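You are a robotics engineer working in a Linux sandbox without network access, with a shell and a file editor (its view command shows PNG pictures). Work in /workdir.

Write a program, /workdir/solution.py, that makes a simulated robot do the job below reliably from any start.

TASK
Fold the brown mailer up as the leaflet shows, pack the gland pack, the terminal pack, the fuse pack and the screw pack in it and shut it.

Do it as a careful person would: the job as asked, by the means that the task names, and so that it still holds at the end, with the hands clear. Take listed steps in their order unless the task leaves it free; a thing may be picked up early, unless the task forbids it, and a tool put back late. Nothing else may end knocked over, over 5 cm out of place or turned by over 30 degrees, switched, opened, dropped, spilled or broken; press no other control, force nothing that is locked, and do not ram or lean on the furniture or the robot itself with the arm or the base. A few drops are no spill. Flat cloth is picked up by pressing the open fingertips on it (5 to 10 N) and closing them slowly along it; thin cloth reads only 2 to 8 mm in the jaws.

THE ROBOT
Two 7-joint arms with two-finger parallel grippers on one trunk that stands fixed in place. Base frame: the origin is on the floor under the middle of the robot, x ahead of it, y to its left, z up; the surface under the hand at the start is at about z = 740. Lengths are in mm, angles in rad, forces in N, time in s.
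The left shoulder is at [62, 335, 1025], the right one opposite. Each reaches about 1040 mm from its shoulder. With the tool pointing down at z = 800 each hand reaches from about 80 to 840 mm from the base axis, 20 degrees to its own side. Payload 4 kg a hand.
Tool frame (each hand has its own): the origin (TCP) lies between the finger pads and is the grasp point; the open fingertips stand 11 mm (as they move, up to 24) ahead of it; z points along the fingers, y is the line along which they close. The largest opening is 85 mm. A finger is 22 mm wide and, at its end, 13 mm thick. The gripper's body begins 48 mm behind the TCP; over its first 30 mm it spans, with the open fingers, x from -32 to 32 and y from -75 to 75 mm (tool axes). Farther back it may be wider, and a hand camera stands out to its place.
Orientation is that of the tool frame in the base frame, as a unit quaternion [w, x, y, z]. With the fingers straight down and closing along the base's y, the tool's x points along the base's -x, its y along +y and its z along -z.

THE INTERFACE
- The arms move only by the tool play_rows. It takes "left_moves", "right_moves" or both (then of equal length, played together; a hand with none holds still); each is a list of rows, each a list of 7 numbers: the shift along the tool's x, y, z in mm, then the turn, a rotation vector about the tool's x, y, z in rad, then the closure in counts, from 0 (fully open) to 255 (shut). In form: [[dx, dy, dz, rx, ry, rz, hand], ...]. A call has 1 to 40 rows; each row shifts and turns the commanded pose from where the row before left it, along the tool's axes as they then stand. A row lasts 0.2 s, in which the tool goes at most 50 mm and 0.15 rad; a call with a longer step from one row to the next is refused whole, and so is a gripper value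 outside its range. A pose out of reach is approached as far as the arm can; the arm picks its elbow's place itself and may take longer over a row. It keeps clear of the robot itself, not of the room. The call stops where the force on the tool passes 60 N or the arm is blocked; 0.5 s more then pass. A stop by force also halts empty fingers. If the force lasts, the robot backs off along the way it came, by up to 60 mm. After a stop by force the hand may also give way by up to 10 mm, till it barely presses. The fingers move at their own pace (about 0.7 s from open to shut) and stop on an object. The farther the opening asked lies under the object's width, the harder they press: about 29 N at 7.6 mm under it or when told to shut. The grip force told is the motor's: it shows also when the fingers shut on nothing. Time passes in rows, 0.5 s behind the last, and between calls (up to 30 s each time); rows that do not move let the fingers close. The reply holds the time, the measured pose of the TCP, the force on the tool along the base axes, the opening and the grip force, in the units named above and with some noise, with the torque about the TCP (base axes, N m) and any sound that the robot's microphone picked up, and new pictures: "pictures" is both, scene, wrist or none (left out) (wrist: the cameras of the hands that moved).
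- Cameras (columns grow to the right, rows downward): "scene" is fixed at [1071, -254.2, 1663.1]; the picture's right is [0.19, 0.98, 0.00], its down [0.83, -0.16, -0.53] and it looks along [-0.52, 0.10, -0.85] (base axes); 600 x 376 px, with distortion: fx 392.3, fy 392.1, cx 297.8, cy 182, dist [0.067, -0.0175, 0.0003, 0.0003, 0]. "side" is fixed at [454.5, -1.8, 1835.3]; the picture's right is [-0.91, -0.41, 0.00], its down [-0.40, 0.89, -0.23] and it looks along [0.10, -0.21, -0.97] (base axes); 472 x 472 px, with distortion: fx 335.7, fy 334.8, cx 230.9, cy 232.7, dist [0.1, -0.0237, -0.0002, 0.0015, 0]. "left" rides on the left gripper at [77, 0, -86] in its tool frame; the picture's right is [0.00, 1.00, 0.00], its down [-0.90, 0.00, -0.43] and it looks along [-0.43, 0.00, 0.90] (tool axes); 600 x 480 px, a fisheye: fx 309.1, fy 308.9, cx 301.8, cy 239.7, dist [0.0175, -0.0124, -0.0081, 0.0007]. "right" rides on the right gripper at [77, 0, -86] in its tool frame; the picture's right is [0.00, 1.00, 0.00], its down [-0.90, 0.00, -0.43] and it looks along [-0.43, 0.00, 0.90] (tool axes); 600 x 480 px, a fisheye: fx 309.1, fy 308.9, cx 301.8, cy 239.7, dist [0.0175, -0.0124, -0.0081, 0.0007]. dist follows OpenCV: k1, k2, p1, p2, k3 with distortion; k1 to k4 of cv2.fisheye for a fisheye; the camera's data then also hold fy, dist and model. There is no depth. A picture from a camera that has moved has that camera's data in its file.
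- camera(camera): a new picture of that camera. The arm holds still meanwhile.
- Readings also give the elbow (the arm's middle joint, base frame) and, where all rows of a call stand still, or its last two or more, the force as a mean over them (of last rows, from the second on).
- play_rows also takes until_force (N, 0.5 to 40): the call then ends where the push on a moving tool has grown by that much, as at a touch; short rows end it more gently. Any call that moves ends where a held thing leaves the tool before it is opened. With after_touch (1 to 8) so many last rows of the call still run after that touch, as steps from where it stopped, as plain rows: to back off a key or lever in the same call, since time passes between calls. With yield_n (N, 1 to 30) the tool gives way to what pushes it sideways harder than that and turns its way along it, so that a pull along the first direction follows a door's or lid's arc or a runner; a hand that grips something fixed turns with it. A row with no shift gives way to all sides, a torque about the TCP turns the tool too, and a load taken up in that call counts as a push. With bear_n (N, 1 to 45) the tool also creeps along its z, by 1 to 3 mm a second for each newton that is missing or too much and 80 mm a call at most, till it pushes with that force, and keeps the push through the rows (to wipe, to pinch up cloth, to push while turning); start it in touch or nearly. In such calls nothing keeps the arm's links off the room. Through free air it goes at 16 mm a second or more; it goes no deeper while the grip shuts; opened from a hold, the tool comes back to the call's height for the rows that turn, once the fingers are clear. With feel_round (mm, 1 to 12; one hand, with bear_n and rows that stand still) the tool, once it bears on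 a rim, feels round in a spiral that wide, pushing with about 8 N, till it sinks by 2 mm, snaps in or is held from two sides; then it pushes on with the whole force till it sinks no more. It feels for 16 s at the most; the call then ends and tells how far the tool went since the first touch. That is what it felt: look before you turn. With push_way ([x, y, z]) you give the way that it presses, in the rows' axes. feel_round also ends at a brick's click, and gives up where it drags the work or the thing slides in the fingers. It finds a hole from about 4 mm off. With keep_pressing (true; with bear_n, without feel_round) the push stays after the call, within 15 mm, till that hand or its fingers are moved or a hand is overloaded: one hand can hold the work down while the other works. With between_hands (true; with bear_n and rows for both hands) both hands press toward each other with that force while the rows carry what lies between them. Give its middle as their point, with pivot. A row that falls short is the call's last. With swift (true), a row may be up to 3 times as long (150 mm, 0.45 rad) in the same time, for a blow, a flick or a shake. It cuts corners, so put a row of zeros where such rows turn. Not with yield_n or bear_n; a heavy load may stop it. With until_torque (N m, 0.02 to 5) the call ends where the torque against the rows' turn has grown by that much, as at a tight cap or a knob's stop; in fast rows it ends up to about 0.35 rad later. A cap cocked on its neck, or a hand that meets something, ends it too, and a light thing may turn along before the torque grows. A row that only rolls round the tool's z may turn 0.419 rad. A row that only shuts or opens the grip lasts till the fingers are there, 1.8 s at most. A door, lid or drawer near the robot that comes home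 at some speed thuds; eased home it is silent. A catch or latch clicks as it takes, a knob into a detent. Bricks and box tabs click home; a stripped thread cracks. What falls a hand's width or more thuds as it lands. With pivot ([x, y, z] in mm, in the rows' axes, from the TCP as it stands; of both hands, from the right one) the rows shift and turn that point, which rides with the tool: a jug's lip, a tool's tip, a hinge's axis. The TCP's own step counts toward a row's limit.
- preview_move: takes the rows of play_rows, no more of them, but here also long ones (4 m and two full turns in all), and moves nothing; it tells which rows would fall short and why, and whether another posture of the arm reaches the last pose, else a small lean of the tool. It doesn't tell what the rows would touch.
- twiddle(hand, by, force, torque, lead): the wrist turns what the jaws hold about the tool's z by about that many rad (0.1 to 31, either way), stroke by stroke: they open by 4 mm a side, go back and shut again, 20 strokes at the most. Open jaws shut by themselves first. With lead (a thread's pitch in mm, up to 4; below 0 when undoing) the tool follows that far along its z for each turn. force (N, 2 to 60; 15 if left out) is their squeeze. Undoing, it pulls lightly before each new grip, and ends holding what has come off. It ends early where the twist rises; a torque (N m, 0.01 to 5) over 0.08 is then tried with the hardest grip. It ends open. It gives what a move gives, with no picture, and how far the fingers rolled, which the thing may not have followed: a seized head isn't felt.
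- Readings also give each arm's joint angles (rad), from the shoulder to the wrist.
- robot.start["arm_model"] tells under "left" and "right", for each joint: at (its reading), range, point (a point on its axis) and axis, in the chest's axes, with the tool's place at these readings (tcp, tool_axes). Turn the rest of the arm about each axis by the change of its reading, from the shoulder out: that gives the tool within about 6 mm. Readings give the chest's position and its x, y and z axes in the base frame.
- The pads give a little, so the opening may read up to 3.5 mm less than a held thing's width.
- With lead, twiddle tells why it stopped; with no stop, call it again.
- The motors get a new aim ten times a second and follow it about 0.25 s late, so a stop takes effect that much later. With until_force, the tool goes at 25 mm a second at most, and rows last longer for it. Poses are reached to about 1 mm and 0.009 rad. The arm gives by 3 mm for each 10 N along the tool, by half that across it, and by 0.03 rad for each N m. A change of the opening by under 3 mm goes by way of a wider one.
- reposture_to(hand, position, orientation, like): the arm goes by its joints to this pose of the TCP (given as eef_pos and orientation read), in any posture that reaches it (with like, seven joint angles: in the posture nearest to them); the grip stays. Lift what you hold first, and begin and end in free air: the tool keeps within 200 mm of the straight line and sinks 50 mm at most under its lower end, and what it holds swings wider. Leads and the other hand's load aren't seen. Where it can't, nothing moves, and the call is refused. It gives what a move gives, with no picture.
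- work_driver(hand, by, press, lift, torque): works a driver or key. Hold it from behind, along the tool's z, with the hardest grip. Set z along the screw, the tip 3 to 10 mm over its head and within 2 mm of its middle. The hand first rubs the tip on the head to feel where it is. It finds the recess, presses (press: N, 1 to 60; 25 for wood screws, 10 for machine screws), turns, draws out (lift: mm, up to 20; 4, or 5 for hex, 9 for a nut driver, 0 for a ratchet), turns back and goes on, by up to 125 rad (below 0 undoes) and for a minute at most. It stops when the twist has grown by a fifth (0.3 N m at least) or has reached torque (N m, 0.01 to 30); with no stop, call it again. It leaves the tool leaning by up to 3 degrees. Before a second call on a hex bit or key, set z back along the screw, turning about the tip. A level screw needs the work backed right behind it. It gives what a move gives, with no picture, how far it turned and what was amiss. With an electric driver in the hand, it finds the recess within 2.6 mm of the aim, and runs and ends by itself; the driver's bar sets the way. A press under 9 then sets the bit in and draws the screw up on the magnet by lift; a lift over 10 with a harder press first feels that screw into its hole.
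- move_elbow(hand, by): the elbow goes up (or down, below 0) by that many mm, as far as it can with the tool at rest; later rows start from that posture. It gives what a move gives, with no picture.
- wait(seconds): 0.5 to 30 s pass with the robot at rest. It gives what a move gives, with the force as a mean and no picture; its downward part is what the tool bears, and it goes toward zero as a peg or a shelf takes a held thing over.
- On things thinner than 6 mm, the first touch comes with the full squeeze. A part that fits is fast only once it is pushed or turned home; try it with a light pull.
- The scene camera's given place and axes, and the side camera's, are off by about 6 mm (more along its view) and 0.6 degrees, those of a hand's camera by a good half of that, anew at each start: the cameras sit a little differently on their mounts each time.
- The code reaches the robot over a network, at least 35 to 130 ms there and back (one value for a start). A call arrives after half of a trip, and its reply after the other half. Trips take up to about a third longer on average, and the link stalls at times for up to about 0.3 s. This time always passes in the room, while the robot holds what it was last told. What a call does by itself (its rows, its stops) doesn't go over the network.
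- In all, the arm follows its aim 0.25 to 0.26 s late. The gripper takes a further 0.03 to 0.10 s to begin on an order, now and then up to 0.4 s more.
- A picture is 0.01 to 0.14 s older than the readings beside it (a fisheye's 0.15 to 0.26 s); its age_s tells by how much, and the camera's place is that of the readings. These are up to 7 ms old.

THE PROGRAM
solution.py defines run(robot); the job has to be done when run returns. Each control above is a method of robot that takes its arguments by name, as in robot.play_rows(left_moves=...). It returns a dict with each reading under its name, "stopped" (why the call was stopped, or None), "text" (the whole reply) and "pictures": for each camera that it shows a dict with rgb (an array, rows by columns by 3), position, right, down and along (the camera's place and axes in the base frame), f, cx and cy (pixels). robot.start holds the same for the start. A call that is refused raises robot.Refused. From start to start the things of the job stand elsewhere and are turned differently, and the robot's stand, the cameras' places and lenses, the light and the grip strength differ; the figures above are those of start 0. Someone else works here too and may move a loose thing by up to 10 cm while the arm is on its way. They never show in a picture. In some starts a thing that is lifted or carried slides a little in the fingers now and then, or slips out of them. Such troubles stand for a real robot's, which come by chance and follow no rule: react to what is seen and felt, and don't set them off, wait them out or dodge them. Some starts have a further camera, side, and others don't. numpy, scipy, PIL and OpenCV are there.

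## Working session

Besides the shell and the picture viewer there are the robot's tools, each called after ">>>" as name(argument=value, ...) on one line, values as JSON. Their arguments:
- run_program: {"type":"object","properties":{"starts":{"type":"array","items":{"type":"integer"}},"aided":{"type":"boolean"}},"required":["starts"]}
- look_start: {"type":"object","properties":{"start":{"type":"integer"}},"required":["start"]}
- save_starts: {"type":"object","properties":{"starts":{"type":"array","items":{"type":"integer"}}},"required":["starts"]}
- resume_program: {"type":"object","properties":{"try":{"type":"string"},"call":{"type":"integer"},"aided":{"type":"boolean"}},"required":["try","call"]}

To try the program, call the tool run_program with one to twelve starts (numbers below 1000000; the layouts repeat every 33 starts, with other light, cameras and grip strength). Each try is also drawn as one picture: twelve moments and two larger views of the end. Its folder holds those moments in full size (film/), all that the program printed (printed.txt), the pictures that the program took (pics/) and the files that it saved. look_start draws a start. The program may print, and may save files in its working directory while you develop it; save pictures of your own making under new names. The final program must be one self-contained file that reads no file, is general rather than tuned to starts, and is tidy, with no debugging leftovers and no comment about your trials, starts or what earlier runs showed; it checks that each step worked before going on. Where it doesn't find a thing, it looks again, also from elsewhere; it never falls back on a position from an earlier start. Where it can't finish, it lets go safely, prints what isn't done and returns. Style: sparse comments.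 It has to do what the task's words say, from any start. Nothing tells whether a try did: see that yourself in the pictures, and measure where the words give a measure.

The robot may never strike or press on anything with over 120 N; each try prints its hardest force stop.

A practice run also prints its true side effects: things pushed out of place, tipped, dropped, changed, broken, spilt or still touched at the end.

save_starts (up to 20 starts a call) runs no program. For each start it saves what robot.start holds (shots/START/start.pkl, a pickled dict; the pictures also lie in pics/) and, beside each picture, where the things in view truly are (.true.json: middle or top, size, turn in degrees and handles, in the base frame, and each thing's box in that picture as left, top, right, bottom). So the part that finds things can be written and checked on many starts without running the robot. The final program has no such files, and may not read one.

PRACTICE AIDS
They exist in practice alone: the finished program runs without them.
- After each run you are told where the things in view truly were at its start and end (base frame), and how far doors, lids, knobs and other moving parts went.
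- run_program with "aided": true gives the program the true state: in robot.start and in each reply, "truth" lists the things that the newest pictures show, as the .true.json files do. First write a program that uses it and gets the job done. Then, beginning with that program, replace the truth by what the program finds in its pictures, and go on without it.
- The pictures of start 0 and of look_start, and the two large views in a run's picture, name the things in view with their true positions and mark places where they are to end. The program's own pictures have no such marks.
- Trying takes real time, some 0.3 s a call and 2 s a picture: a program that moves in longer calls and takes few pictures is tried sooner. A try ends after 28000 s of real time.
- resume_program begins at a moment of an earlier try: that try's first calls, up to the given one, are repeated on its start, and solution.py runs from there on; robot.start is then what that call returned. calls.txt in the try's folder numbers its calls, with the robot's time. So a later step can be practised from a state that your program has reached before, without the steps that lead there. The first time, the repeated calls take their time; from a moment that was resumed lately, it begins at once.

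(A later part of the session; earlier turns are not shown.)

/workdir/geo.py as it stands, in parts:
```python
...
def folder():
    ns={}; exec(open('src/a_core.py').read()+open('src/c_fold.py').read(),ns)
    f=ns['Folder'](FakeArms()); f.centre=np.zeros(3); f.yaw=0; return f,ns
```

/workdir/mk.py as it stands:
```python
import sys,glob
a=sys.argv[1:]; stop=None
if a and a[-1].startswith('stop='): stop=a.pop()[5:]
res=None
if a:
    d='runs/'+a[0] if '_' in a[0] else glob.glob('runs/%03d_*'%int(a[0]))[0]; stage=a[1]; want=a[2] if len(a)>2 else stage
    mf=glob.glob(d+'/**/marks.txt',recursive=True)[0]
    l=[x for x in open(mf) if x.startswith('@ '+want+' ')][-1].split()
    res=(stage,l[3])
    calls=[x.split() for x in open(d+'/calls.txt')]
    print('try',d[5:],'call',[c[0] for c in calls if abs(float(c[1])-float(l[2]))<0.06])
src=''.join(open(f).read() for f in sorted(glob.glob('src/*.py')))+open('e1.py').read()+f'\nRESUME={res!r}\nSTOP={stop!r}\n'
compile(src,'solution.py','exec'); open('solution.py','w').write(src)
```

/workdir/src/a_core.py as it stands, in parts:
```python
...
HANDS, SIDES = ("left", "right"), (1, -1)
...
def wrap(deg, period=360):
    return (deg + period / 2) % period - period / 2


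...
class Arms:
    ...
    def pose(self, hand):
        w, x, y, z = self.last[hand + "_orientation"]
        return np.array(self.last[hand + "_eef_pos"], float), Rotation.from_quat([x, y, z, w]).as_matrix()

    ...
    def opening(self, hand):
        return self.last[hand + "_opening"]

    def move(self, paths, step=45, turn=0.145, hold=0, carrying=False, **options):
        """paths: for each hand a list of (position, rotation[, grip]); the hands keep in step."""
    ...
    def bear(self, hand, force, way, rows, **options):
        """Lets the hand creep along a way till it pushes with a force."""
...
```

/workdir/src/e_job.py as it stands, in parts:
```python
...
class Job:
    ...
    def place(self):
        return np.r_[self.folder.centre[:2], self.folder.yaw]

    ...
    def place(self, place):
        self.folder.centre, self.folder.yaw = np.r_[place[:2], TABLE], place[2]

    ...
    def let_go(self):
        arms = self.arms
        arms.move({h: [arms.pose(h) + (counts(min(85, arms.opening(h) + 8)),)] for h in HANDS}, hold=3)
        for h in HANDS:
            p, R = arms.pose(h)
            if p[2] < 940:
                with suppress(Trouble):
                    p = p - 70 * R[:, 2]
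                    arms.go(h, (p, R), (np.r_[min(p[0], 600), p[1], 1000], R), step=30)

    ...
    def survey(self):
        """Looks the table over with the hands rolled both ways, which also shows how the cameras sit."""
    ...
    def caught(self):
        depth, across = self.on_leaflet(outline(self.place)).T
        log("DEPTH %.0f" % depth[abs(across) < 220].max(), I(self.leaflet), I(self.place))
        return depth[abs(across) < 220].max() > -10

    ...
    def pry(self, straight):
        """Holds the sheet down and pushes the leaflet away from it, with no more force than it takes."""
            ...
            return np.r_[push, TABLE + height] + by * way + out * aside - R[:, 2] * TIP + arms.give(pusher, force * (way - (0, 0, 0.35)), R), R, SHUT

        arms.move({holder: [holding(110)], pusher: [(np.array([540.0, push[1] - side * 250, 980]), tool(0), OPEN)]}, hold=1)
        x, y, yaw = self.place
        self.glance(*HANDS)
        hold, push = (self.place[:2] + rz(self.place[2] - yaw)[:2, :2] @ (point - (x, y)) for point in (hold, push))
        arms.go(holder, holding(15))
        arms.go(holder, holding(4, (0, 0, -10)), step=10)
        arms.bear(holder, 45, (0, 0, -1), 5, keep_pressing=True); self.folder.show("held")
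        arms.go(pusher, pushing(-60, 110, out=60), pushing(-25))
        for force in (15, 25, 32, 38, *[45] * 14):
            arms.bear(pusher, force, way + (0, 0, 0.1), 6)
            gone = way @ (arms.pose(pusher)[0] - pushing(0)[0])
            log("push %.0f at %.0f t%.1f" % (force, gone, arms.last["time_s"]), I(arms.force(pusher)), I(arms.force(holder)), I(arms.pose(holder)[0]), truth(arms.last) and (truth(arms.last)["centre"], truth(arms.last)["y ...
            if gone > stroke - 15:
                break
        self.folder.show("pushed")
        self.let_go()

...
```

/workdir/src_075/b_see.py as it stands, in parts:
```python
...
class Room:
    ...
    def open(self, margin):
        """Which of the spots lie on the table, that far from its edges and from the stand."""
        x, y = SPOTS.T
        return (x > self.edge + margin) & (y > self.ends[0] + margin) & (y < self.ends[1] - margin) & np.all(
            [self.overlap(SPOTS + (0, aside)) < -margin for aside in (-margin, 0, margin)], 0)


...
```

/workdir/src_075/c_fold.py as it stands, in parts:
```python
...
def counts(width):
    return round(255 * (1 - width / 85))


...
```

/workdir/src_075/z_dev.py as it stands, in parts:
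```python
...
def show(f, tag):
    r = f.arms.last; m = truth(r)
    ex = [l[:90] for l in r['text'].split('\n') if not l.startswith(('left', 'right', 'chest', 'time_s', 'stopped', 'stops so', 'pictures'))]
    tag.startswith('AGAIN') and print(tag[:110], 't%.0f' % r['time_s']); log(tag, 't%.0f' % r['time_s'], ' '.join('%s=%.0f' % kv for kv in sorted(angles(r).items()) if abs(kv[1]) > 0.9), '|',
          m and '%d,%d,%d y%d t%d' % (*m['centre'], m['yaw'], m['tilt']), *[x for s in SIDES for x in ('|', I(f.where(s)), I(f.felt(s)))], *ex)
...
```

>>> run_program(starts=[27,6,23,28], aided=true)

```text
start 27: the program ran to its end; ended at 61 s after 31 calls; force stops 0; side effects: kit box right front ear is still touched; kit leaflet is still touched; picture: runs/077_start27/film.png
truly, at the start (base frame, mm): brown mailer middle [547.0, -57.0, 743.0], turned -90.0 degrees; gland pack middle [604.0, 294.0, 751.0], turned 175.0 degrees; brown mailer inside top [551.0, -57.0, 745.0], turned -90.0 degrees; terminal pack middle [488.0, -362.0, 750.0], turned -124.0 degrees; fuse pack middle [445.0, 258.0, 749.0], turned 66.0 degrees; screw pack middle [406.0, -283.0, 749.0], turned -104.0 degrees; brown mailer right outer wall middle [548.0, -192.0, 744.0], turned to -0.6 degrees (shut 90.0, open 0.0); brown mailer right wall top middle [548.0, -227.0, 744.0], turned to -0.0 degrees (shut 90.0, open 0.0); brown mailer right front ear middle [453.0, -186.0, 743.0], turned to -0.0 degrees (shut 90.0, open 0.0); brown mailer right inner wall middle [548.0, -261.0, 743.0], turned to -0.0 degrees (shut 90.0, open 0.0); brown mailer right back ear middle [642.0, -185.0, 745.0], turned to -0.0 degrees (shut 90.0, open 0.0); brown mailer front wall middle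 [452.0, -57.0, 742.0], turned to 0.0 degrees (shut 90.0, open 0.0); brown mailer left front ear middle [452.0, 71.0, 742.0], turned to 0.3 degrees (shut 90.0, open 0.0); brown mailer back wall middle [643.0, -56.0, 744.0], turned to -0.0 degrees (shut 90.0, open 0.0); brown mailer left inner wall middle [546.0, 147.0, 742.0], turned to 0.0 degrees (shut 90.0, open 0.0); brown mailer left wall top middle [546.0, 113.0, 742.0], turned to 0.0 degrees (shut 90.0, open 0.0)
truly, at the end (base frame, mm): brown mailer middle [563.0, -64.0, 741.0], turned -86.0 degrees; gland pack middle [604.0, 294.0, 751.0], turned 175.0 degrees; brown mailer inside top [567.0, -63.0, 743.0], turned -86.0 degrees; terminal pack middle [488.0, -362.0, 750.0], turned -124.0 degrees; fuse pack middle [445.0, 258.0, 749.0], turned 66.0 degrees; screw pack middle [406.0, -283.0, 749.0], turned -104.0 degrees; brown mailer right front ear middle [478.0, -198.0, 741.0], turned to -0.0 degrees (shut 90.0, open 0.0); brown mailer right outer wall middle [572.0, -198.0, 742.0], turned to 0.3 degrees (shut 90.0, open 0.0); brown mailer right wall top middle [575.0, -233.0, 742.0], turned to 0.0 degrees (shut 90.0, open 0.0); brown mailer right inner wall middle [577.0, -267.0, 742.0], turned to 0.0 degrees (shut 90.0, open 0.0); brown mailer right lid wing middle [761.0, -166.0, 743.0], turned to -0.4 degrees (shut 90.0, open 0.0); brown mailer front wall middle [468.0, -70.0, 741.0], turned to 0.0 degrees (shut 90.0, open 0.0); brown mailer right back ear middle [666.0, -186.0, 742.0], turned to 0.1 degrees (shut 90.0, open 0.0); leaflet middle [911.0, -77.0, 873.0], turned -86.0 degrees; brown mailer back wall middle [659.0, -57.0, 741.0], turned to -0.0 degrees (shut 90.0, open 0.0); brown mailer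 lid middle [752.0, -51.0, 743.0], turned to 1.2 degrees (shut 90.0, open 0.0)
truly, parts that move: brown mailer right outer wall turns from 90 (shut) to 0 (open) degrees: -0.6 at the start, -0.6 to 0.3 on the way, 0.3 at the end; brown mailer right wall top turns from 90 (shut) to 0 (open) degrees: -0 at the start, -0 to -0 on the way, 0 at the end; brown mailer right front ear turns from 90 (shut) to 0 (open) degrees: -0 at the start, -1.3 to -0 on the way, -0 at the end; brown mailer right inner wall turns from 90 (shut) to 0 (open) degrees: -0 at the start, -0 to -0 on the way, 0 at the end; brown mailer right back ear turns from 90 (shut) to 0 (open) degrees: -0 at the start, -0 to 0.1 on the way, 0.1 at the end; brown mailer front wall turns from 90 (shut) to 0 (open) degrees: 0 at the start, 0 to 2.8 on the way, 0 at the end; brown mailer left front ear turns from 90 (shut) to 0 (open) degrees: 0.3 at the start, 0.2 to 0.3 on the way, 0.3 at the end; brown mailer back wall turns from 90 (shut) to 0 (open) degrees: -0 at the start, -1 to 0.1 on the way, -0 at the end
AGAIN stopped in row 6 (right hand): the arm was blocked; the commanded pose is now the measured one t53
TROUBLE in test stopped in row 4 (left hand): the arm was blocked; the commanded pose is now the measured one

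start 6: the program ran to its end; ended at 114 s after 66 calls; force stops 1, the hardest at 60 N; side effects: none; picture: runs/077_start6/film.png
truly, at the start (base frame, mm): brown mailer middle [611.0, 115.0, 743.0], turned -126.0 degrees; gland pack middle [426.0, 230.0, 751.0], turned -89.0 degrees; brown mailer inside top [614.0, 112.0, 745.0], turned -126.0 degrees; terminal pack middle [630.0, -135.0, 750.0], turned -121.0 degrees; fuse pack middle [439.0, 482.0, 749.0], turned -76.0 degrees; screw pack middle [445.0, -126.0, 749.0], turned 70.0 degrees; brown mailer right inner wall middle [492.0, -51.0, 742.0], turned to 0.1 degrees (shut 90.0, open 0.0); brown mailer right wall top middle [512.0, -24.0, 742.0], turned to 0.2 degrees (shut 90.0, open 0.0); brown mailer right outer wall middle [533.0, 5.0, 742.0], turned to 0.8 degrees (shut 90.0, open 0.0); brown mailer right front ear middle [460.0, 65.0, 742.0], turned to 0.9 degrees (shut 90.0, open 0.0); brown mailer right back ear middle [613.0, -45.0, 742.0], turned to 1.0 degrees (shut 90.0, open 0.0); brown mailer front wall middle [534.0, 170.0, 743.0], turned to 0.0 degrees (shut 90.0, open 0.0); brown mailer left front ear middle [609.0, 274.0, 745.0], turned to -0.4 degrees (shut 90.0, open 0.0); brown mailer right lid wing middle [699.0, -90.0, 742.0], turned to 1.1 degrees (shut 90.0, open 0.0); brown mailer back wall middle [689.0, 59.0, 743.0], turned to -0.1 degrees (shut 90.0, open 0.0); brown mailer left outer wall middle [690.0, 224.0, 745.0], turned to -0.7 degrees (shut 90.0, open 0.0)
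truly, at the end (base frame, mm): brown mailer middle [629.0, 139.0, 742.0], turned -124.0 degrees; gland pack middle [426.0, 230.0, 751.0], turned -89.0 degrees; brown mailer inside top [632.0, 137.0, 744.0], turned -124.0 degrees; terminal pack middle [630.0, -135.0, 750.0], turned -121.0 degrees; fuse pack middle [439.0, 482.0, 749.0], turned -76.0 degrees; screw pack middle [438.0, -143.0, 749.0], turned 71.0 degrees; brown mailer left front ear middle [624.0, 299.0, 743.0], turned to -0.2 degrees (shut 90.0, open 0.0); brown mailer front wall middle [551.0, 193.0, 742.0], turned to 0.0 degrees (shut 90.0, open 0.0); brown mailer right inner wall middle [514.0, -29.0, 742.0], turned to 0.1 degrees (shut 90.0, open 0.0); brown mailer right wall top middle [533.0, -1.0, 741.0], turned to 0.1 degrees (shut 90.0, open 0.0); brown mailer right back ear middle [634.0, -20.0, 742.0], turned to 0.7 degrees (shut 90.0, open 0.0); brown mailer right outer wall middle [553.0, 28.0, 741.0], turned to 0.5 degrees (shut 90.0, open 0.0); brown mailer left outer wall middle [705.0, 251.0, 743.0], turned to -0.6 degrees (shut 90.0, open 0.0); brown mailer left wall top middle [725.0, 280.0, 743.0], turned to -0.1 degrees (shut 90.0, open 0.0); brown mailer right lid wing middle [721.0, -64.0, 742.0], turned to 0.7 degrees (shut 90.0, open 0.0); brown mailer left inner wall middle [744.0, 308.0, 743.0], turned to -0.0 degrees (shut 90.0, open 0.0)
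truly, parts that move: brown mailer right inner wall turns from 90 (shut) to 0 (open) degrees: 0.1 at the start, 0 to 0.2 on the way, 0.1 at the end; brown mailer right wall top turns from 90 (shut) to 0 (open) degrees: 0.2 at the start, -0.1 to 0.2 on the way, 0.1 at the end; brown mailer right outer wall turns from 90 (shut) to 0 (open) degrees: 0.8 at the start, 0 to 0.9 on the way, 0.5 at the end; brown mailer right front ear turns from 90 (shut) to 0 (open) degrees: 0.9 at the start, 0.6 to 1.2 on the way, 0.7 at the end; brown mailer right back ear turns from 90 (shut) to 0 (open) degrees: 1 at the start, 0.7 to 1.1 on the way, 0.7 at the end; brown mailer front wall turns from 90 (shut) to 0 (open) degrees: 0 at the start, 0 to 0.6 on the way, 0 at the end; brown mailer left front ear turns from 90 (shut) to 0 (open) degrees: -0.4 at the start, -0.5 to 0.4 on the way, -0.2 at the end; brown mailer right lid wing turns from 90 (shut) to 0 (open) degrees: 1.1 at the start, 0.7 to 1.1 on the way, 0.7 at the end
AGAIN stopped in row 1 (right hand): the force on the tool passed its limit at 60 N (the readings are from aft t91
caught 2
reached test

start 23: the program ran to its end; ended at 130 s after 79 calls; force stops 0; side effects: none; picture: runs/077_start23/film.png
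truly, at the start (base frame, mm): brown mailer middle [520.0, -58.0, 742.0], turned -71.0 degrees; gland pack middle [565.0, 323.0, 751.0], turned 124.0 degrees; brown mailer inside top [524.0, -57.0, 744.0], turned -71.0 degrees; terminal pack middle [465.0, -302.0, 750.0], turned 41.0 degrees; fuse pack middle [510.0, 239.0, 749.0], turned -21.0 degrees; screw pack middle [619.0, -413.0, 749.0], turned -49.0 degrees; brown mailer left inner wall middle [453.0, 135.0, 742.0], turned to 0.0 degrees (shut 90.0, open 0.0); brown mailer left wall top middle [464.0, 102.0, 742.0], turned to 0.0 degrees (shut 90.0, open 0.0); brown mailer left back ear middle [567.0, 94.0, 742.0], turned to -0.0 degrees (shut 90.0, open 0.0); brown mailer left outer wall middle [476.0, 69.0, 742.0], turned to 0.2 degrees (shut 90.0, open 0.0); brown mailer right front ear middle [473.0, -211.0, 742.0], turned to -0.0 degrees (shut 90.0, open 0.0); brown mailer right outer wall middle [564.0, -186.0, 742.0], turned to -0.6 degrees (shut 90.0, open 0.0); brown mailer right wall top middle [575.0, -219.0, 742.0], turned to -0.0 degrees (shut 90.0, open 0.0); brown mailer left lid wing middle [663.0, 113.0, 743.0], turned to -0.0 degrees (shut 90.0, open 0.0); brown mailer right inner wall middle [587.0, -251.0, 742.0], turned to 0.2 degrees (shut 90.0, open 0.0); brown mailer left front ear middle [389.0, 33.0, 742.0], turned to 0.5 degrees (shut 90.0, open 0.0)
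truly, at the end (base frame, mm): brown mailer middle [598.0, -91.0, 742.0], turned -74.0 degrees; gland pack middle [565.0, 323.0, 751.0], turned 124.0 degrees; brown mailer inside top [602.0, -90.0, 743.0], turned -74.0 degrees; terminal pack middle [465.0, -302.0, 750.0], turned 41.0 degrees; fuse pack middle [510.0, 239.0, 749.0], turned -21.0 degrees; screw pack middle [619.0, -413.0, 749.0], turned -49.0 degrees; brown mailer right front ear middle [544.0, -241.0, 742.0], turned to 0.7 degrees (shut 90.0, open 0.0); brown mailer left inner wall middle [540.0, 105.0, 742.0], turned to 0.3 degrees (shut 90.0, open 0.0); brown mailer left wall top middle [550.0, 72.0, 742.0], turned to 0.1 degrees (shut 90.0, open 0.0); brown mailer left outer wall middle [560.0, 39.0, 742.0], turned to -0.2 degrees (shut 90.0, open 0.0); brown mailer right outer wall middle [637.0, -220.0, 742.0], turned to 0.2 degrees (shut 90.0, open 0.0); brown mailer right wall top middle [646.0, -254.0, 742.0], turned to 0.2 degrees (shut 90.0, open 0.0); brown mailer right inner wall middle [656.0, -287.0, 742.0], turned to 0.2 degrees (shut 90.0, open 0.0); brown mailer left back ear middle [652.0, 59.0, 742.0], turned to 0.3 degrees (shut 90.0, open 0.0); brown mailer left front ear middle [471.0, 6.0, 742.0], turned to 0.5 degrees (shut 90.0, open 0.0); brown mailer front wall middle [507.0, -118.0, 742.0], turned to 0.0 degrees (shut 90.0, open 0.0)
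truly, parts that move: brown mailer left inner wall turns from 90 (shut) to 0 (open) degrees: 0 at the start, 0 to 0.3 on the way, 0.3 at the end; brown mailer left wall top turns from 90 (shut) to 0 (open) degrees: 0 at the start, 0 to 0.1 on the way, 0.1 at the end; brown mailer left back ear turns from 90 (shut) to 0 (open) degrees: -0 at the start, -0 to 0.3 on the way, 0.3 at the end; brown mailer left outer wall turns from 90 (shut) to 0 (open) degrees: 0.2 at the start, -0.8 to 0.4 on the way, -0.2 at the end; brown mailer right front ear turns from 90 (shut) to 0 (open) degrees: -0 at the start, -0.8 to 1.4 on the way, 0.7 at the end; brown mailer right outer wall turns from 90 (shut) to 0 (open) degrees: -0.6 at the start, -0.6 to 0.5 on the way, 0.2 at the end; brown mailer right wall top turns from 90 (shut) to 0 (open) degrees: -0 at the start, -0.2 to 0.2 on the way, 0.2 at the end; brown mailer left lid wing turns from 90 (shut) to 0 (open) degrees: -0 at the start, -0 to -0 on the way, -0 at the end
caught 2
reached test

start 28: the program ran to its end; ended at 106 s after 67 calls; force stops 0; side effects: none; picture: runs/077_start28/film.png
truly, at the start (base frame, mm): brown mailer middle [580.0, -213.0, 741.0], turned -112.0 degrees; gland pack middle [395.0, 201.0, 751.0], turned 164.0 degrees; brown mailer inside top [583.0, -215.0, 743.0], turned -112.0 degrees; terminal pack middle [368.0, -247.0, 750.0], turned 45.0 degrees; fuse pack middle [465.0, 38.0, 749.0], turned 68.0 degrees; screw pack middle [345.0, -162.0, 749.0], turned 96.0 degrees; brown mailer right front ear middle [444.0, -297.0, 742.0], turned to 0.0 degrees (shut 90.0, open 0.0); brown mailer right outer wall middle [529.0, -338.0, 742.0], turned to 0.0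 degrees (shut 90.0, open 0.0); brown mailer right wall top middle [515.0, -371.0, 742.0], turned to 0.0 degrees (shut 90.0, open 0.0); brown mailer right inner wall middle [502.0, -402.0, 742.0], turned to 0.0 degrees (shut 90.0, open 0.0); brown mailer front wall middle [491.0, -177.0, 742.0], turned to 0.0 degrees (shut 90.0, open 0.0); brown mailer right back ear middle [618.0, -368.0, 742.0], turned to -0.0 degrees (shut 90.0, open 0.0); brown mailer left front ear middle [541.0, -59.0, 742.0], turned to -0.0 degrees (shut 90.0, open 0.0); brown mailer back wall middle [668.0, -249.0, 742.0], turned to 0.6 degrees (shut 90.0, open 0.0); brown mailer left inner wall middle [657.0, -24.0, 742.0], turned to -0.0 degrees (shut 90.0, open 0.0); brown mailer left wall top middle [644.0, -56.0, 742.0], turned to -0.0 degrees (shut 90.0, open 0.0)
truly, at the end (base frame, mm): brown mailer middle [616.0, -204.0, 742.0], turned -111.0 degrees; gland pack middle [395.0, 201.0, 751.0], turned 164.0 degrees; brown mailer inside top [620.0, -206.0, 743.0], turned -111.0 degrees; terminal pack middle [368.0, -247.0, 750.0], turned 45.0 degrees; fuse pack middle [465.0, 38.0, 749.0], turned 68.0 degrees; screw pack middle [345.0, -162.0, 749.0], turned 96.0 degrees; brown mailer right outer wall middle [568.0, -330.0, 742.0], turned to 0.0 degrees (shut 90.0, open 0.0); brown mailer right front ear middle [482.0, -290.0, 742.0], turned to 1.0 degrees (shut 90.0, open 0.0); brown mailer right wall top middle [555.0, -363.0, 742.0], turned to 0.0 degrees (shut 90.0, open 0.0); brown mailer front wall middle [528.0, -170.0, 742.0], turned to 0.1 degrees (shut 90.0, open 0.0); brown mailer right inner wall middle [543.0, -395.0, 742.0], turned to -0.0 degrees (shut 90.0, open 0.0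); brown mailer right back ear middle [658.0, -358.0, 742.0], turned to 0.9 degrees (shut 90.0, open 0.0); brown mailer back wall middle [706.0, -239.0, 742.0], turned to 0.0 degrees (shut 90.0, open 0.0); brown mailer left front ear middle [575.0, -50.0, 742.0], turned to 0.0 degrees (shut 90.0, open 0.0); brown mailer left inner wall middle [690.0, -14.0, 742.0], turned to 0.4 degrees (shut 90.0, open 0.0); brown mailer left wall top middle [678.0, -46.0, 742.0], turned to -0.5 degrees (shut 90.0, open 0.0)
truly, parts that move: brown mailer right front ear turns from 90 (shut) to 0 (open) degrees: 0 at the start, 0 to 1 on the way, 1 at the end; brown mailer right outer wall turns from 90 (shut) to 0 (open) degrees: 0 at the start, 0 to 0 on the way, 0 at the end; brown mailer right wall top turns from 90 (shut) to 0 (open) degrees: 0 at the start, 0 to 0 on the way, 0 at the end; brown mailer right inner wall turns from 90 (shut) to 0 (open) degrees: 0 at the start, 0 to 0 on the way, -0 at the end; brown mailer front wall turns from 90 (shut) to 0 (open) degrees: 0 at the start, 0 to 0.1 on the way, 0.1 at the end; brown mailer right back ear turns from 90 (shut) to 0 (open) degrees: -0 at the start, -0 to 0.9 on the way, 0.9 at the end; brown mailer left front ear turns from 90 (shut) to 0 (open) degrees: -0 at the start, -0.2 to -0 on the way, 0 at the end; brown mailer back wall turns from 90 (shut) to 0 (open) degrees: 0.6 at the start, -0.2 to 0.6 on the way, 0 at the end
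caught 2
reached test
```

```bash
cd /workdir; for s in 27 6 23 28; do echo == $s; grep -E "^push|DEPTH|LEVER|AGAIN|TROUBLE" runs/077_start$s/log.txt | uniq | awk '!/^push 45/ || NR%3==0' | cut -c1-190; done
```

```text
== 27
DEPTH 65 (787.0 -90.0 1.7) (542.0 -60.0 272.0)
DEPTH 66 (787.0 -90.0 1.7) (542.7 -57.5 270.4)
LEVER (787.0 -90.0 1.7) depth 67 from -66 to 151 score 503 1 (450.6 -199.1) (792.9 -287.9) 125
push 15 at 12 t39.9 (-0.1 0.0 -0.5) (-7.8 11.8 43.4) (453.2 -205.0 768.1) ([544.0, -60.0, 742.0], -89.0)
push 25 at 25 t41.8 (-13.5 2.1 3.0) (-0.8 5.5 41.2) (460.8 -209.2 767.9) ([550.0, -63.0, 741.0], -88.0)
push 32 at 33 t43.6 (-26.8 4.3 5.2) (9.1 -0.4 41.8) (466.9 -210.9 767.8) ([555.0, -64.0, 742.0], -87.0)
push 38 at 38 t45.5 (-34.0 5.5 6.8) (15.2 -3.7 42.5) (471.5 -211.7 767.7) ([559.0, -65.0, 742.0], -87.0)
push 45 at 44 t49.1 (-43.9 3.3 15.3) (22.9 -6.4 43.1) (477.5 -212.2 767.8) ([564.0, -64.0, 742.0], -86.0)
AGAIN stopped in row 6 (right hand): the arm was blocked; the commanded pose is now the measured one t53  | 565,-64,742 y-86 t0 | (158.1 -72.7 4.4) (7.8 24.5 43.1) | (-233.5 293.3 31.2) (4.1
TROUBLE in test stopped in row 4 (left hand): the arm was blocked; the commanded pose is now the measured one
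== 6
DEPTH 23 (857.6 54.0 7.5) (584.0 96.0 240.0)
DEPTH 25 (857.6 54.0 7.5) (584.2 87.7 241.6)
LEVER (857.6 54.0 7.5) depth 26 from -92 to 56 score 527 -1 (512.3 173.2) (831.8 250.3) 125
push 15 at 12 t39.1 (-1.0 -0.1 0.3) (-5.0 -9.0 42.8) (506.1 172.1 768.0) ([576.0, 85.0, 742.0], -116.0)
push 25 at 45 t40.9 (-3.4 -0.2 1.6) (-4.5 -8.5 43.3) (506.8 172.6 768.2) ([577.0, 86.0, 742.0], -116.0)
push 32 at 81 t43.0 (-7.8 -1.3 4.7) (-0.6 -5.1 42.4) (509.6 174.2 768.1) ([580.0, 88.0, 742.0], -116.0)
push 38 at 115 t44.8 (-8.0 -1.6 4.8) (1.6 -3.9 42.8) (510.1 174.5 768.4) ([582.0, 88.0, 742.0], -116.0)
pushed t45  | 582,88,742 y-116 t0 | (-333.8 229.5 44.9) (5.1 -6.4 4.8) | (49.9 -107.5 5.2) (-2.8 3.2 42.8)
DEPTH 39 (867.6 61.5 -5.2) (596.0 96.0 244.0)
DEPTH 35 (867.6 61.5 -5.2) (592.3 95.4 243.1)
LEVER (867.6 61.5 -5.2) depth 35 from -139 to -5 score 426 -1 (514.0 171.0) (885.5 258.7) 125
push 15 at 0 t85.0 (-3.5 -0.5 1.5) (-5.6 -9.6 42.4) (530.0 182.5 768.1) ([607.0, 108.0, 742.0], -120.0)
push 25 at 26 t86.8 (-9.2 -1.7 4.6) (-1.3 -6.1 42.7) (532.3 184.1 768.1) ([609.0, 110.0, 742.0], -119.0)
push 32 at 60 t88.6 (-9.6 -2.0 5.6) (1.2 -4.5 42.9) (533.3 184.5 768.3) ([611.0, 111.0, 742.0], -119.0)
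push 38 at 98 t90.4 (-10.0 -1.2 6.8) (3.0 -3.4 43.1) (534.6 185.2 768.2) ([614.0, 112.0, 742.0], -118.0)
AGAIN stopped in row 1 (right hand): the force on the tool passed its limit at 60 N (the readings are from after the stop); the commanded pose is now the measured one t91  | 616,114,742 y-11
DEPTH 35 (896.0 71.2 -13.8) (626.0 138.0 236.0)
DEPTH 37 (896.0 71.2 -13.8) (627.6 139.0 236.0)
== 23
DEPTH 48 (761.4 -114.0 -13.8) (518.0 -54.0 288.0)
DEPTH 49 (761.4 -114.0 -13.8) (518.3 -53.4 287.8)
LEVER (761.4 -114.0 -13.8) depth 50 from -19 to 188 score 617 1 (461.4 -210.2) (714.2 -306.3) 125
push 15 at 11 t36.1 (0.2 0.3 -0.4) (-6.7 10.5 44.1) (447.9 -210.4 767.9) ([511.0, -54.0, 742.0], -75.0)
push 25 at 28 t37.8 (-11.0 3.0 5.2) (-1.4 5.5 42.0) (453.7 -214.0 767.9) ([516.0, -57.0, 742.0], -74.0)
push 32 at 40 t39.6 (-24.4 6.8 9.9) (7.7 -1.4 41.5) (460.7 -216.8 767.9) ([522.0, -60.0, 742.0], -73.0)
push 38 at 51 t41.3 (-32.0 9.6 12.1) (14.1 -5.2 42.0) (465.5 -218.0 767.9) ([527.0, -61.0, 742.0], -73.0)
push 45 at 70 t44.8 (-40.1 12.2 14.9) (21.7 -8.2 43.5) (471.0 -219.0 767.9) ([535.0, -63.0, 742.0], -73.0)
push 45 at 85 t50.1 (-42.7 12.3 17.3) (22.7 -8.6 43.0) (471.5 -218.6 767.9) ([540.0, -65.0, 742.0], -73.0)
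push 45 at 98 t55.4 (-42.6 12.2 17.8) (22.2 -8.3 42.9) (471.3 -218.6 767.9) ([543.0, -66.0, 742.0], -73.0)
pushed t59  | 546,-67,742 y-74 t0 | (154.4 -88.2 4.6) (14.4 19.4 43.0) | (-356.5 214.6 41.6) (22.2 -34.6 14.8)
DEPTH 46 (812.1 -142.5 -2.7) (548.0 -72.0 288.0)
DEPTH 46 (812.1 -142.5 -2.7) (547.5 -68.5 286.5)
LEVER (812.1 -142.5 -2.7) depth 46 from 54 to 219 score 614 1 (469.3 -170.8) (803.6 -322.3) 125
push 15 at 8 t96.3 (0.5 -0.1 -0.7) (-10.1 13.2 44.8) (465.8 -172.3 768.1) ([549.0, -70.0, 742.0], -74.0)
push 25 at 30 t98.1 (-8.0 2.9 2.6) (-4.4 7.4 42.3) (472.7 -178.0 768.1) ([555.0, -75.0, 742.0], -73.0)
push 32 at 43 t99.8 (-21.6 8.7 6.3) (6.0 -1.4 41.5) (479.3 -181.0 768.0) ([561.0, -79.0, 742.0], -73.0)
push 38 at 56 t101.6 (-28.4 11.4 7.6) (12.3 -5.5 42.4) (483.6 -182.8 768.1) ([567.0, -81.0, 742.0], -73.0)
push 45 at 89 t105.1 (-34.5 13.5 9.0) (17.3 -7.3 44.9) (486.5 -183.0 768.3) ([581.0, -87.0, 742.0], -73.0)
pushed t109 rFE=1 | 596,-94,743 y-74 t0 | (96.1 -95.2 4.9) (10.3 15.0 44.6) | (-388.0 278.7 45.9) (21.3 -28.8 9.4)
DEPTH 39 (886.1 -156.0 5.5) (602.0 -90.0 288.0)
DEPTH 35 (886.1 -156.0 5.5) (597.6 -90.1 287.1)
== 28
DEPTH 10 (806.6 13.5 9.8) (584.0 -216.0 248.0)
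DEPTH 8 (806.6 13.5 9.8) (581.8 -214.4 247.7)
LEVER (806.6 13.5 9.8) depth 9 from -225 to -175 score 392 -1 (535.8 -57.9) (791.3 102.2) 125
push 15 at 6 t36.3 (-0.8 -0.7 0.1) (-13.1 -7.4 45.2) (531.8 -56.1 768.3) ([581.0, -213.0, 742.0], -112.0)
push 25 at 30 t38.0 (-8.3 -4.6 2.2) (-6.4 -3.0 42.6) (536.7 -53.2 767.9) ([586.0, -210.0, 742.0], -112.0)
push 32 at 62 t39.8 (-11.9 -6.2 4.5) (-2.6 -0.4 42.5) (539.4 -52.2 768.0) ([589.0, -208.0, 742.0], -112.0)
push 38 at 98 t41.5 (-13.0 -6.6 5.7) (-0.6 0.6 43.0) (540.2 -51.5 768.0) ([590.0, -208.0, 742.0], -112.0)
pushed t43  | 590,-207,742 y-112 t0 | (-482.1 154.7 48.2) (8.7 -8.2 4.7) | (135.4 -104.6 4.8) (1.3 0.3 42.8)
DEPTH 18 (871.5 5.2 -8.5) (596.0 -210.0 248.0)
DEPTH 16 (871.5 5.2 -8.5) (594.4 -212.9 248.7)
LEVER (871.5 5.2 -8.5) depth 24 from -224 to -161 score 451 -1 (633.6 -8.1) (876.8 40.9) 125
push 15 at 9 t80.0 (-0.4 -0.2 -0.1) (-13.5 -8.6 44.2) (630.2 -3.4 768.2) ([596.0, -211.0, 742.0], -111.0)
push 25 at 31 t81.8 (-10.2 -1.6 3.7) (-4.3 -4.1 41.6) (637.2 -0.8 767.9) ([601.0, -208.0, 742.0], -112.0)
push 32 at 59 t83.5 (-16.3 -2.5 5.8) (2.2 -1.3 42.4) (641.1 -0.1 767.9) ([607.0, -207.0, 742.0], -111.0)
push 38 at 91 t85.3 (-18.7 -1.3 8.1) (6.1 0.1 42.7) (642.7 0.4 768.0) ([609.0, -207.0, 742.0], -111.0)
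pushed t87 L=3 lIW=2 lLW=-2 lOW=-3 | 610,-207,743 y-111 t1 | (-406.0 280.7 48.4) (6.9 -15.6 7.9) | (219.6 -35.6 4.4) (2.9 6.4 42.9)
DEPTH 115 (931.5 -45.0 -31.2) (620.0 -204.0 248.0)
DEPTH 113 (931.5 -45.0 -31.2) (618.4 -206.3 249.0)
```

```bash
cd /workdir; python3 - <<'E'
p='src/e_job.py'; s=open(p).read()
s=s.replace('''        arms.move({h: [arms.pose(h) + (counts(min(85, arms.opening(h) + 8)),)] for h in HANDS}, hold=3)
        for h in HANDS:''','''        with suppress(Trouble):
            arms.move({h: [arms.pose(h) + (counts(min(85, arms.opening(h) + 8)),)] for h in HANDS}, hold=3)
        for h in HANDS:''')
s=s.replace("arms.bear(holder, 45, (0, 0, -1), 5, keep_pressing=True)","arms.bear(holder, 40 if straight else 45, (0, 0, -1), 5, keep_pressing=True)")
s=s.replace("for force in (15, 25, 32, 38, *[45] * 14):","for force in (15, 22, 27, 32, 36, 40, *[44] * 12):")
open(p,'w').write(s)
E
cat > e1.py <<'E'
def test(j):
    for k in range(3):
        j.survey()
        if not j.caught() or k == 2: break
        try: j.pry(not (j.place[0] > 570 and abs(j.place[1] + 100) < 25 and abs(wrap(j.place[2] + 107)) < 10))
        except Trouble as t: j.folder.show('AGAIN '+str(t)); j.let_go()
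    print('free' if not j.caught() else 'caught', k)
STAGES=[('unwind',Job.unwind),('test',test)]
E
python3 mk.py
```

```text
(no output)
```

>>> run_program(starts=[30,6,1,28], aided=true)

```text
start 30: the program ran to its end; ended at 132 s after 75 calls; force stops 0; side effects: none; picture: runs/078_start30/film.png
truly, at the start (base frame, mm): brown mailer middle [580.0, -104.0, 742.0], turned -107.0 degrees; gland pack middle [351.0, 262.0, 751.0], turned 119.0 degrees; brown mailer inside top [584.0, -105.0, 744.0], turned -107.0 degrees; terminal pack middle [586.0, -457.0, 750.0], turned -147.0 degrees; fuse pack middle [495.0, 255.0, 749.0], turned 150.0 degrees; screw pack middle [395.0, 32.0, 749.0], turned -33.0 degrees; brown mailer left front ear middle [527.0, 47.0, 742.0], turned to 0.2 degrees (shut 90.0, open 0.0); brown mailer left inner wall middle [639.0, 91.0, 742.0], turned to 0.0 degrees (shut 90.0, open 0.0); brown mailer left wall top middle [629.0, 59.0, 742.0], turned to 0.0 degrees (shut 90.0, open 0.0); brown mailer right inner wall middle [520.0, -299.0, 743.0], turned to -0.0 degrees (shut 90.0, open 0.0); brown mailer left outer wall middle [619.0, 25.0, 742.0], turned to 0.1 degrees (shut 90.0, open 0.0); brown mailer right wall top middle [530.0, -266.0, 743.0], turned to -0.0 degrees (shut 90.0, open 0.0); brown mailer right front ear middle [452.0, -199.0, 742.0], turned to -0.0 degrees (shut 90.0, open 0.0); brown mailer right outer wall middle [541.0, -233.0, 743.0], turned to -0.1 degrees (shut 90.0, open 0.0); brown mailer right back ear middle [633.0, -254.0, 743.0], turned to -0.0 degrees (shut 90.0, open 0.0); brown mailer front wall middle [489.0, -76.0, 742.0], turned to 0.0 degrees (shut 90.0, open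 0.0)
truly, at the end (base frame, mm): brown mailer middle [631.0, -88.0, 742.0], turned -108.0 degrees; gland pack middle [351.0, 262.0, 751.0], turned 119.0 degrees; brown mailer inside top [635.0, -89.0, 743.0], turned -108.0 degrees; terminal pack middle [586.0, -457.0, 750.0], turned -147.0 degrees; fuse pack middle [495.0, 255.0, 749.0], turned 150.0 degrees; screw pack middle [395.0, 32.0, 749.0], turned -33.0 degrees; brown mailer right inner wall middle [567.0, -282.0, 742.0], turned to 0.1 degrees (shut 90.0, open 0.0); brown mailer right wall top middle [578.0, -249.0, 742.0], turned to 0.1 degrees (shut 90.0, open 0.0); brown mailer left front ear middle [582.0, 64.0, 742.0], turned to 0.2 degrees (shut 90.0, open 0.0); brown mailer right outer wall middle [589.0, -216.0, 742.0], turned to -0.1 degrees (shut 90.0, open 0.0); brown mailer right front ear middle [501.0, -181.0, 742.0], turned to 0.1 degrees (shut 90.0, open 0.0); brown mailer right back ear middle [680.0, -240.0, 742.0], turned to -0.0 degrees (shut 90.0, open 0.0); brown mailer left wall top middle [684.0, 73.0, 742.0], turned to 0.0 degrees (shut 90.0, open 0.0); brown mailer left outer wall middle [673.0, 40.0, 742.0], turned to 0.6 degrees (shut 90.0, open 0.0); brown mailer left inner wall middle [695.0, 106.0, 742.0], turned to 0.0 degrees (shut 90.0, open 0.0); brown mailer front wall middle [541.0, -58.0, 742.0], turned to 0.0 degrees (shut 90.0, open 0.0)
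truly, parts that move: brown mailer left front ear turns from 90 (shut) to 0 (open) degrees: 0.2 at the start, -0.1 to 1.4 on the way, 0.2 at the end; brown mailer left inner wall turns from 90 (shut) to 0 (open) degrees: 0 at the start, 0 to 0 on the way, 0 at the end; brown mailer left wall top turns from 90 (shut) to 0 (open) degrees: 0 at the start, 0 to 0 on the way, 0 at the end; brown mailer right inner wall turns from 90 (shut) to 0 (open) degrees: -0 at the start, -0 to 0.1 on the way, 0.1 at the end; brown mailer left outer wall turns from 90 (shut) to 0 (open) degrees: 0.1 at the start, 0.1 to 1.7 on the way, 0.6 at the end; brown mailer right wall top turns from 90 (shut) to 0 (open) degrees: -0 at the start, -0 to 0.1 on the way, 0.1 at the end; brown mailer right front ear turns from 90 (shut) to 0 (open) degrees: -0 at the start, -0 to 0.1 on the way, 0.1 at the end; brown mailer right outer wall turns from 90 (shut) to 0 (open) degrees: -0.1 at the start, -0.1 to 0.1 on the way, -0.1 at the end
AGAIN stopped in row 6 (left hand): the arm was blocked; the commanded pose is now the measured one t57
caught 2
reached test

start 6: the program ran to its end; ended at 122 s after 73 calls; force stops 0; side effects: none; picture: runs/078_start6/film.png
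truly, at the start (base frame, mm): brown mailer middle [611.0, 115.0, 743.0], turned -126.0 degrees; gland pack middle [426.0, 230.0, 751.0], turned -89.0 degrees; brown mailer inside top [614.0, 112.0, 745.0], turned -126.0 degrees; terminal pack middle [630.0, -135.0, 750.0], turned -121.0 degrees; fuse pack middle [439.0, 482.0, 749.0], turned -76.0 degrees; screw pack middle [445.0, -126.0, 749.0], turned 70.0 degrees; brown mailer right inner wall middle [492.0, -51.0, 742.0], turned to 0.1 degrees (shut 90.0, open 0.0); brown mailer right wall top middle [512.0, -24.0, 742.0], turned to 0.2 degrees (shut 90.0, open 0.0); brown mailer right outer wall middle [533.0, 5.0, 742.0], turned to 0.8 degrees (shut 90.0, open 0.0); brown mailer right front ear middle [460.0, 65.0, 742.0], turned to 0.9 degrees (shut 90.0, open 0.0); brown mailer right back ear middle [613.0, -45.0, 742.0], turned to 1.0 degrees (shut 90.0, open 0.0); brown mailer front wall middle [534.0, 170.0, 743.0], turned to 0.0 degrees (shut 90.0, open 0.0); brown mailer left front ear middle [609.0, 274.0, 745.0], turned to -0.4 degrees (shut 90.0, open 0.0); brown mailer right lid wing middle [699.0, -90.0, 742.0], turned to 1.1 degrees (shut 90.0, open 0.0); brown mailer back wall middle [689.0, 59.0, 743.0], turned to -0.1 degrees (shut 90.0, open 0.0); brown mailer left outer wall middle [690.0, 224.0, 745.0], turned to -0.7 degrees (shut 90.0, open 0.0)
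truly, at the end (base frame, mm): brown mailer middle [709.0, 120.0, 743.0], turned -138.0 degrees; gland pack middle [426.0, 230.0, 751.0], turned -89.0 degrees; brown mailer inside top [711.0, 117.0, 745.0], turned -138.0 degrees; terminal pack middle [635.0, -142.0, 750.0], turned -133.0 degrees; fuse pack middle [439.0, 482.0, 749.0], turned -76.0 degrees; screw pack middle [437.0, -145.0, 749.0], turned 71.0 degrees; brown mailer right inner wall middle [557.0, -17.0, 741.0], turned to 0.0 degrees (shut 90.0, open 0.0); brown mailer front wall middle [645.0, 190.0, 743.0], turned to 0.0 degrees (shut 90.0, open 0.0); brown mailer right wall top middle [583.0, 6.0, 741.0], turned to 0.2 degrees (shut 90.0, open 0.0); brown mailer right back ear middle [676.0, -36.0, 742.0], turned to 1.0 degrees (shut 90.0, open 0.0); brown mailer right outer wall middle [609.0, 29.0, 741.0], turned to 0.8 degrees (shut 90.0, open 0.0); brown mailer right front ear middle [550.0, 103.0, 741.0], turned to 0.8 degrees (shut 90.0, open 0.0); brown mailer left front ear middle [741.0, 276.0, 745.0], turned to -0.3 degrees (shut 90.0, open 0.0); brown mailer right lid wing middle [751.0, -99.0, 741.0], turned to 1.0 degrees (shut 90.0, open 0.0); brown mailer left outer wall middle [809.0, 210.0, 745.0], turned to -0.7 degrees (shut 90.0, open 0.0); brown mailer back wall middle [773.0, 49.0, 743.0], turned to -0.1 degrees (shut 90.0, open 0.0)
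truly, parts that move: brown mailer right inner wall turns from 90 (shut) to 0 (open) degrees: 0.1 at the start, 0 to 1.1 on the way, 0 at the end; brown mailer right wall top turns from 90 (shut) to 0 (open) degrees: 0.2 at the start, -1 to 2.1 on the way, 0.2 at the end; brown mailer right outer wall turns from 90 (shut) to 0 (open) degrees: 0.8 at the start, 0.4 to 1 on the way, 0.8 at the end; brown mailer right front ear turns from 90 (shut) to 0 (open) degrees: 0.9 at the start, 0.7 to 1.1 on the way, 0.8 at the end; brown mailer right back ear turns from 90 (shut) to 0 (open) degrees: 1 at the start, 0.4 to 1.2 on the way, 1 at the end; brown mailer front wall turns from 90 (shut) to 0 (open) degrees: 0 at the start, 0 to 0.1 on the way, 0 at the end; brown mailer left front ear turns from 90 (shut) to 0 (open) degrees: -0.4 at the start, -0.4 to -0.1 on the way, -0.3 at the end; brown mailer right lid wing turns from 90 (shut) to 0 (open) degrees: 1.1 at the start, 0.9 to 1.1 on the way, 1 at the end
caught 2
reached test

start 1: the program ran to its end; ended at 107 s after 65 calls; force stops 1, the hardest at 60 N; side effects: none; picture: runs/078_start1/film.png
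truly, at the start (base frame, mm): brown mailer middle [579.0, -134.0, 742.0], turned 13.0 degrees; gland pack middle [462.0, 239.0, 751.0], turned 145.0 degrees; brown mailer inside top [578.0, -130.0, 743.0], turned 13.0 degrees; terminal pack middle [451.0, -379.0, 750.0], turned -73.0 degrees; fuse pack middle [423.0, 353.0, 749.0], turned -137.0 degrees; screw pack middle [493.0, -502.0, 749.0], turned 114.0 degrees; brown mailer left lid wing middle [423.0, 25.0, 742.0], turned to 0.1 degrees (shut 90.0, open 0.0); brown mailer lid middle [536.0, 51.0, 742.0], turned to 0.0 degrees (shut 90.0, open 0.0); brown mailer tuck flap middle [515.0, 138.0, 742.0], turned to 0.0 degrees (shut 90.0, open 0.0); brown mailer left front ear middle [475.0, -255.0, 742.0], turned to -0.2 degrees (shut 90.0, open 0.0); brown mailer left back ear middle [432.0, -72.0, 742.0], turned to 0.1 degrees (shut 90.0, open 0.0); brown mailer back wall middle [557.0, -41.0, 742.0], turned to 0.1 degrees (shut 90.0, open 0.0); brown mailer left outer wall middle [448.0, -165.0, 742.0], turned to -0.0 degrees (shut 90.0, open 0.0); brown mailer left wall top middle [414.0, -173.0, 742.0], turned to 0.1 degrees (shut 90.0, open 0.0); brown mailer left inner wall middle [380.0, -181.0, 742.0], turned to 0.1 degrees (shut 90.0, open 0.0); brown mailer front wall middle [601.0, -227.0, 742.0], turned to -0.3 degrees (shut 90.0, open 0.0)
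truly, at the end (base frame, mm): brown mailer middle [703.0, -153.0, 742.0], turned 19.0 degrees; gland pack middle [462.0, 239.0, 751.0], turned 145.0 degrees; brown mailer inside top [701.0, -150.0, 744.0], turned 19.0 degrees; terminal pack middle [451.0, -379.0, 750.0], turned -73.0 degrees; fuse pack middle [423.0, 353.0, 749.0], turned -137.0 degrees; screw pack middle [493.0, -502.0, 749.0], turned 114.0 degrees; brown mailer left front ear middle [613.0, -285.0, 743.0], turned to -0.2 degrees (shut 90.0, open 0.0); brown mailer tuck flap middle [609.0, 110.0, 742.0], turned to 0.1 degrees (shut 90.0, open 0.0); brown mailer left wall top middle [542.0, -210.0, 742.0], turned to -0.0 degrees (shut 90.0, open 0.0); brown mailer left inner wall middle [510.0, -221.0, 742.0], turned to 0.1 degrees (shut 90.0, open 0.0); brown mailer left outer wall middle [575.0, -198.0, 742.0], turned to -0.0 degrees (shut 90.0, open 0.0); brown mailer lid middle [639.0, 25.0, 741.0], turned to 0.0 degrees (shut 90.0, open 0.0); brown mailer left lid wing middle [530.0, -12.0, 742.0], turned to 0.4 degrees (shut 90.0, open 0.0); brown mailer left back ear middle [550.0, -107.0, 742.0], turned to 0.4 degrees (shut 90.0, open 0.0); brown mailer front wall middle [734.0, -243.0, 743.0], turned to -0.2 degrees (shut 90.0, open 0.0); brown mailer right lid wing middle [748.0, 65.0, 742.0], turned to 0.6 degrees (shut 90.0, open 0.0)
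truly, parts that move: brown mailer left lid wing turns from 90 (shut) to 0 (open) degrees: 0.1 at the start, 0.1 to 0.4 on the way, 0.4 at the end; brown mailer lid turns from 90 (shut) to 0 (open) degrees: 0 at the start, -0.1 to 0.1 on the way, 0 at the end; brown mailer tuck flap turns from 90 (shut) to 0 (open) degrees: 0 at the start, 0 to 0.1 on the way, 0.1 at the end; brown mailer left front ear turns from 90 (shut) to 0 (open) degrees: -0.2 at the start, -0.3 to 0.3 on the way, -0.2 at the end; brown mailer left back ear turns from 90 (shut) to 0 (open) degrees: 0.1 at the start, 0.1 to 0.9 on the way, 0.4 at the end; brown mailer back wall turns from 90 (shut) to 0 (open) degrees: 0.1 at the start, 0 to 0.9 on the way, 0.7 at the end; brown mailer left outer wall turns from 90 (shut) to 0 (open) degrees: -0 at the start, -0.1 to 0.9 on the way, -0 at the end; brown mailer left wall top turns from 90 (shut) to 0 (open) degrees: 0.1 at the start, -0.4 to 1.9 on the way, -0 at the end
AGAIN stopped in row 6 (left hand): the force on the tool passed its limit at 60 N (the readings are from afte t40
caught 2
reached test

start 28: the program ran to its end; ended at 114 s after 70 calls; force stops 1, the hardest at 60 N; side effects: none; picture: runs/078_start28/film.png
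truly, at the start (base frame, mm): brown mailer middle [580.0, -213.0, 741.0], turned -112.0 degrees; gland pack middle [395.0, 201.0, 751.0], turned 164.0 degrees; brown mailer inside top [583.0, -215.0, 743.0], turned -112.0 degrees; terminal pack middle [368.0, -247.0, 750.0], turned 45.0 degrees; fuse pack middle [465.0, 38.0, 749.0], turned 68.0 degrees; screw pack middle [345.0, -162.0, 749.0], turned 96.0 degrees; brown mailer right front ear middle [444.0, -297.0, 742.0], turned to 0.0 degrees (shut 90.0, open 0.0); brown mailer right outer wall middle [529.0, -338.0, 742.0], turned to 0.0 degrees (shut 90.0, open 0.0); brown mailer right wall top middle [515.0, -371.0, 742.0], turned to 0.0 degrees (shut 90.0, open 0.0); brown mailer right inner wall middle [502.0, -402.0, 742.0], turned to 0.0 degrees (shut 90.0, open 0.0); brown mailer front wall middle [491.0, -177.0, 742.0], turned to 0.0 degrees (shut 90.0, open 0.0); brown mailer right back ear middle [618.0, -368.0, 742.0], turned to -0.0 degrees (shut 90.0, open 0.0); brown mailer left front ear middle [541.0, -59.0, 742.0], turned to -0.0 degrees (shut 90.0, open 0.0); brown mailer back wall middle [668.0, -249.0, 742.0], turned to 0.6 degrees (shut 90.0, open 0.0); brown mailer left inner wall middle [657.0, -24.0, 742.0], turned to -0.0 degrees (shut 90.0, open 0.0); brown mailer left wall top middle [644.0, -56.0, 742.0], turned to -0.0 degrees (shut 90.0, open 0.0)
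truly, at the end (base frame, mm): brown mailer middle [737.0, -237.0, 742.0], turned -101.0 degrees; gland pack middle [395.0, 201.0, 751.0], turned 164.0 degrees; brown mailer inside top [741.0, -238.0, 743.0], turned -101.0 degrees; terminal pack middle [368.0, -247.0, 750.0], turned 45.0 degrees; fuse pack middle [465.0, 38.0, 749.0], turned 68.0 degrees; screw pack middle [345.0, -162.0, 749.0], turned 96.0 degrees; brown mailer right front ear middle [620.0, -345.0, 742.0], turned to 0.5 degrees (shut 90.0, open 0.0); brown mailer front wall middle [644.0, -219.0, 742.0], turned to -0.2 degrees (shut 90.0, open 0.0); brown mailer right outer wall middle [711.0, -369.0, 742.0], turned to -0.0 degrees (shut 90.0, open 0.0); brown mailer right wall top middle [705.0, -404.0, 742.0], turned to 0.0 degrees (shut 90.0, open 0.0); brown mailer left front ear middle [670.0, -93.0, 742.0], turned to 0.5 degrees (shut 90.0, open 0.0); brown mailer right inner wall middle [698.0, -437.0, 742.0], turned to -0.0 degrees (shut 90.0, open 0.0); brown mailer left inner wall middle [777.0, -37.0, 742.0], turned to -0.1 degrees (shut 90.0, open 0.0); brown mailer left outer wall middle [763.0, -104.0, 742.0], turned to 0.1 degrees (shut 90.0, open 0.0); brown mailer right back ear middle [805.0, -381.0, 742.0], turned to 0.4 degrees (shut 90.0, open 0.0); brown mailer back wall middle [831.0, -255.0, 741.0], turned to 0.1 degrees (shut 90.0, open 0.0)
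truly, parts that move: brown mailer right front ear turns from 90 (shut) to 0 (open) degrees: 0 at the start, 0 to 0.5 on the way, 0.5 at the end; brown mailer right outer wall turns from 90 (shut) to 0 (open) degrees: 0 at the start, 0 to 0.2 on the way, -0 at the end; brown mailer right wall top turns from 90 (shut) to 0 (open) degrees: 0 at the start, 0 to 0 on the way, 0 at the end; brown mailer right inner wall turns from 90 (shut) to 0 (open) degrees: 0 at the start, 0 to 0 on the way, -0 at the end; brown mailer front wall turns from 90 (shut) to 0 (open) degrees: 0 at the start, -0.3 to 0 on the way, -0.2 at the end; brown mailer right back ear turns from 90 (shut) to 0 (open) degrees: -0 at the start, -0 to 0.4 on the way, 0.4 at the end; brown mailer left front ear turns from 90 (shut) to 0 (open) degrees: -0 at the start, -0 to 0.5 on the way, 0.5 at the end; brown mailer back wall turns from 90 (shut) to 0 (open) degrees: 0.6 at the start, -0.1 to 0.6 on the way, 0.1 at the end
AGAIN stopped in row 6 (left hand): the force on the tool passed its limit at 60 N (the readings are from afte t40
caught 2
reached test
```

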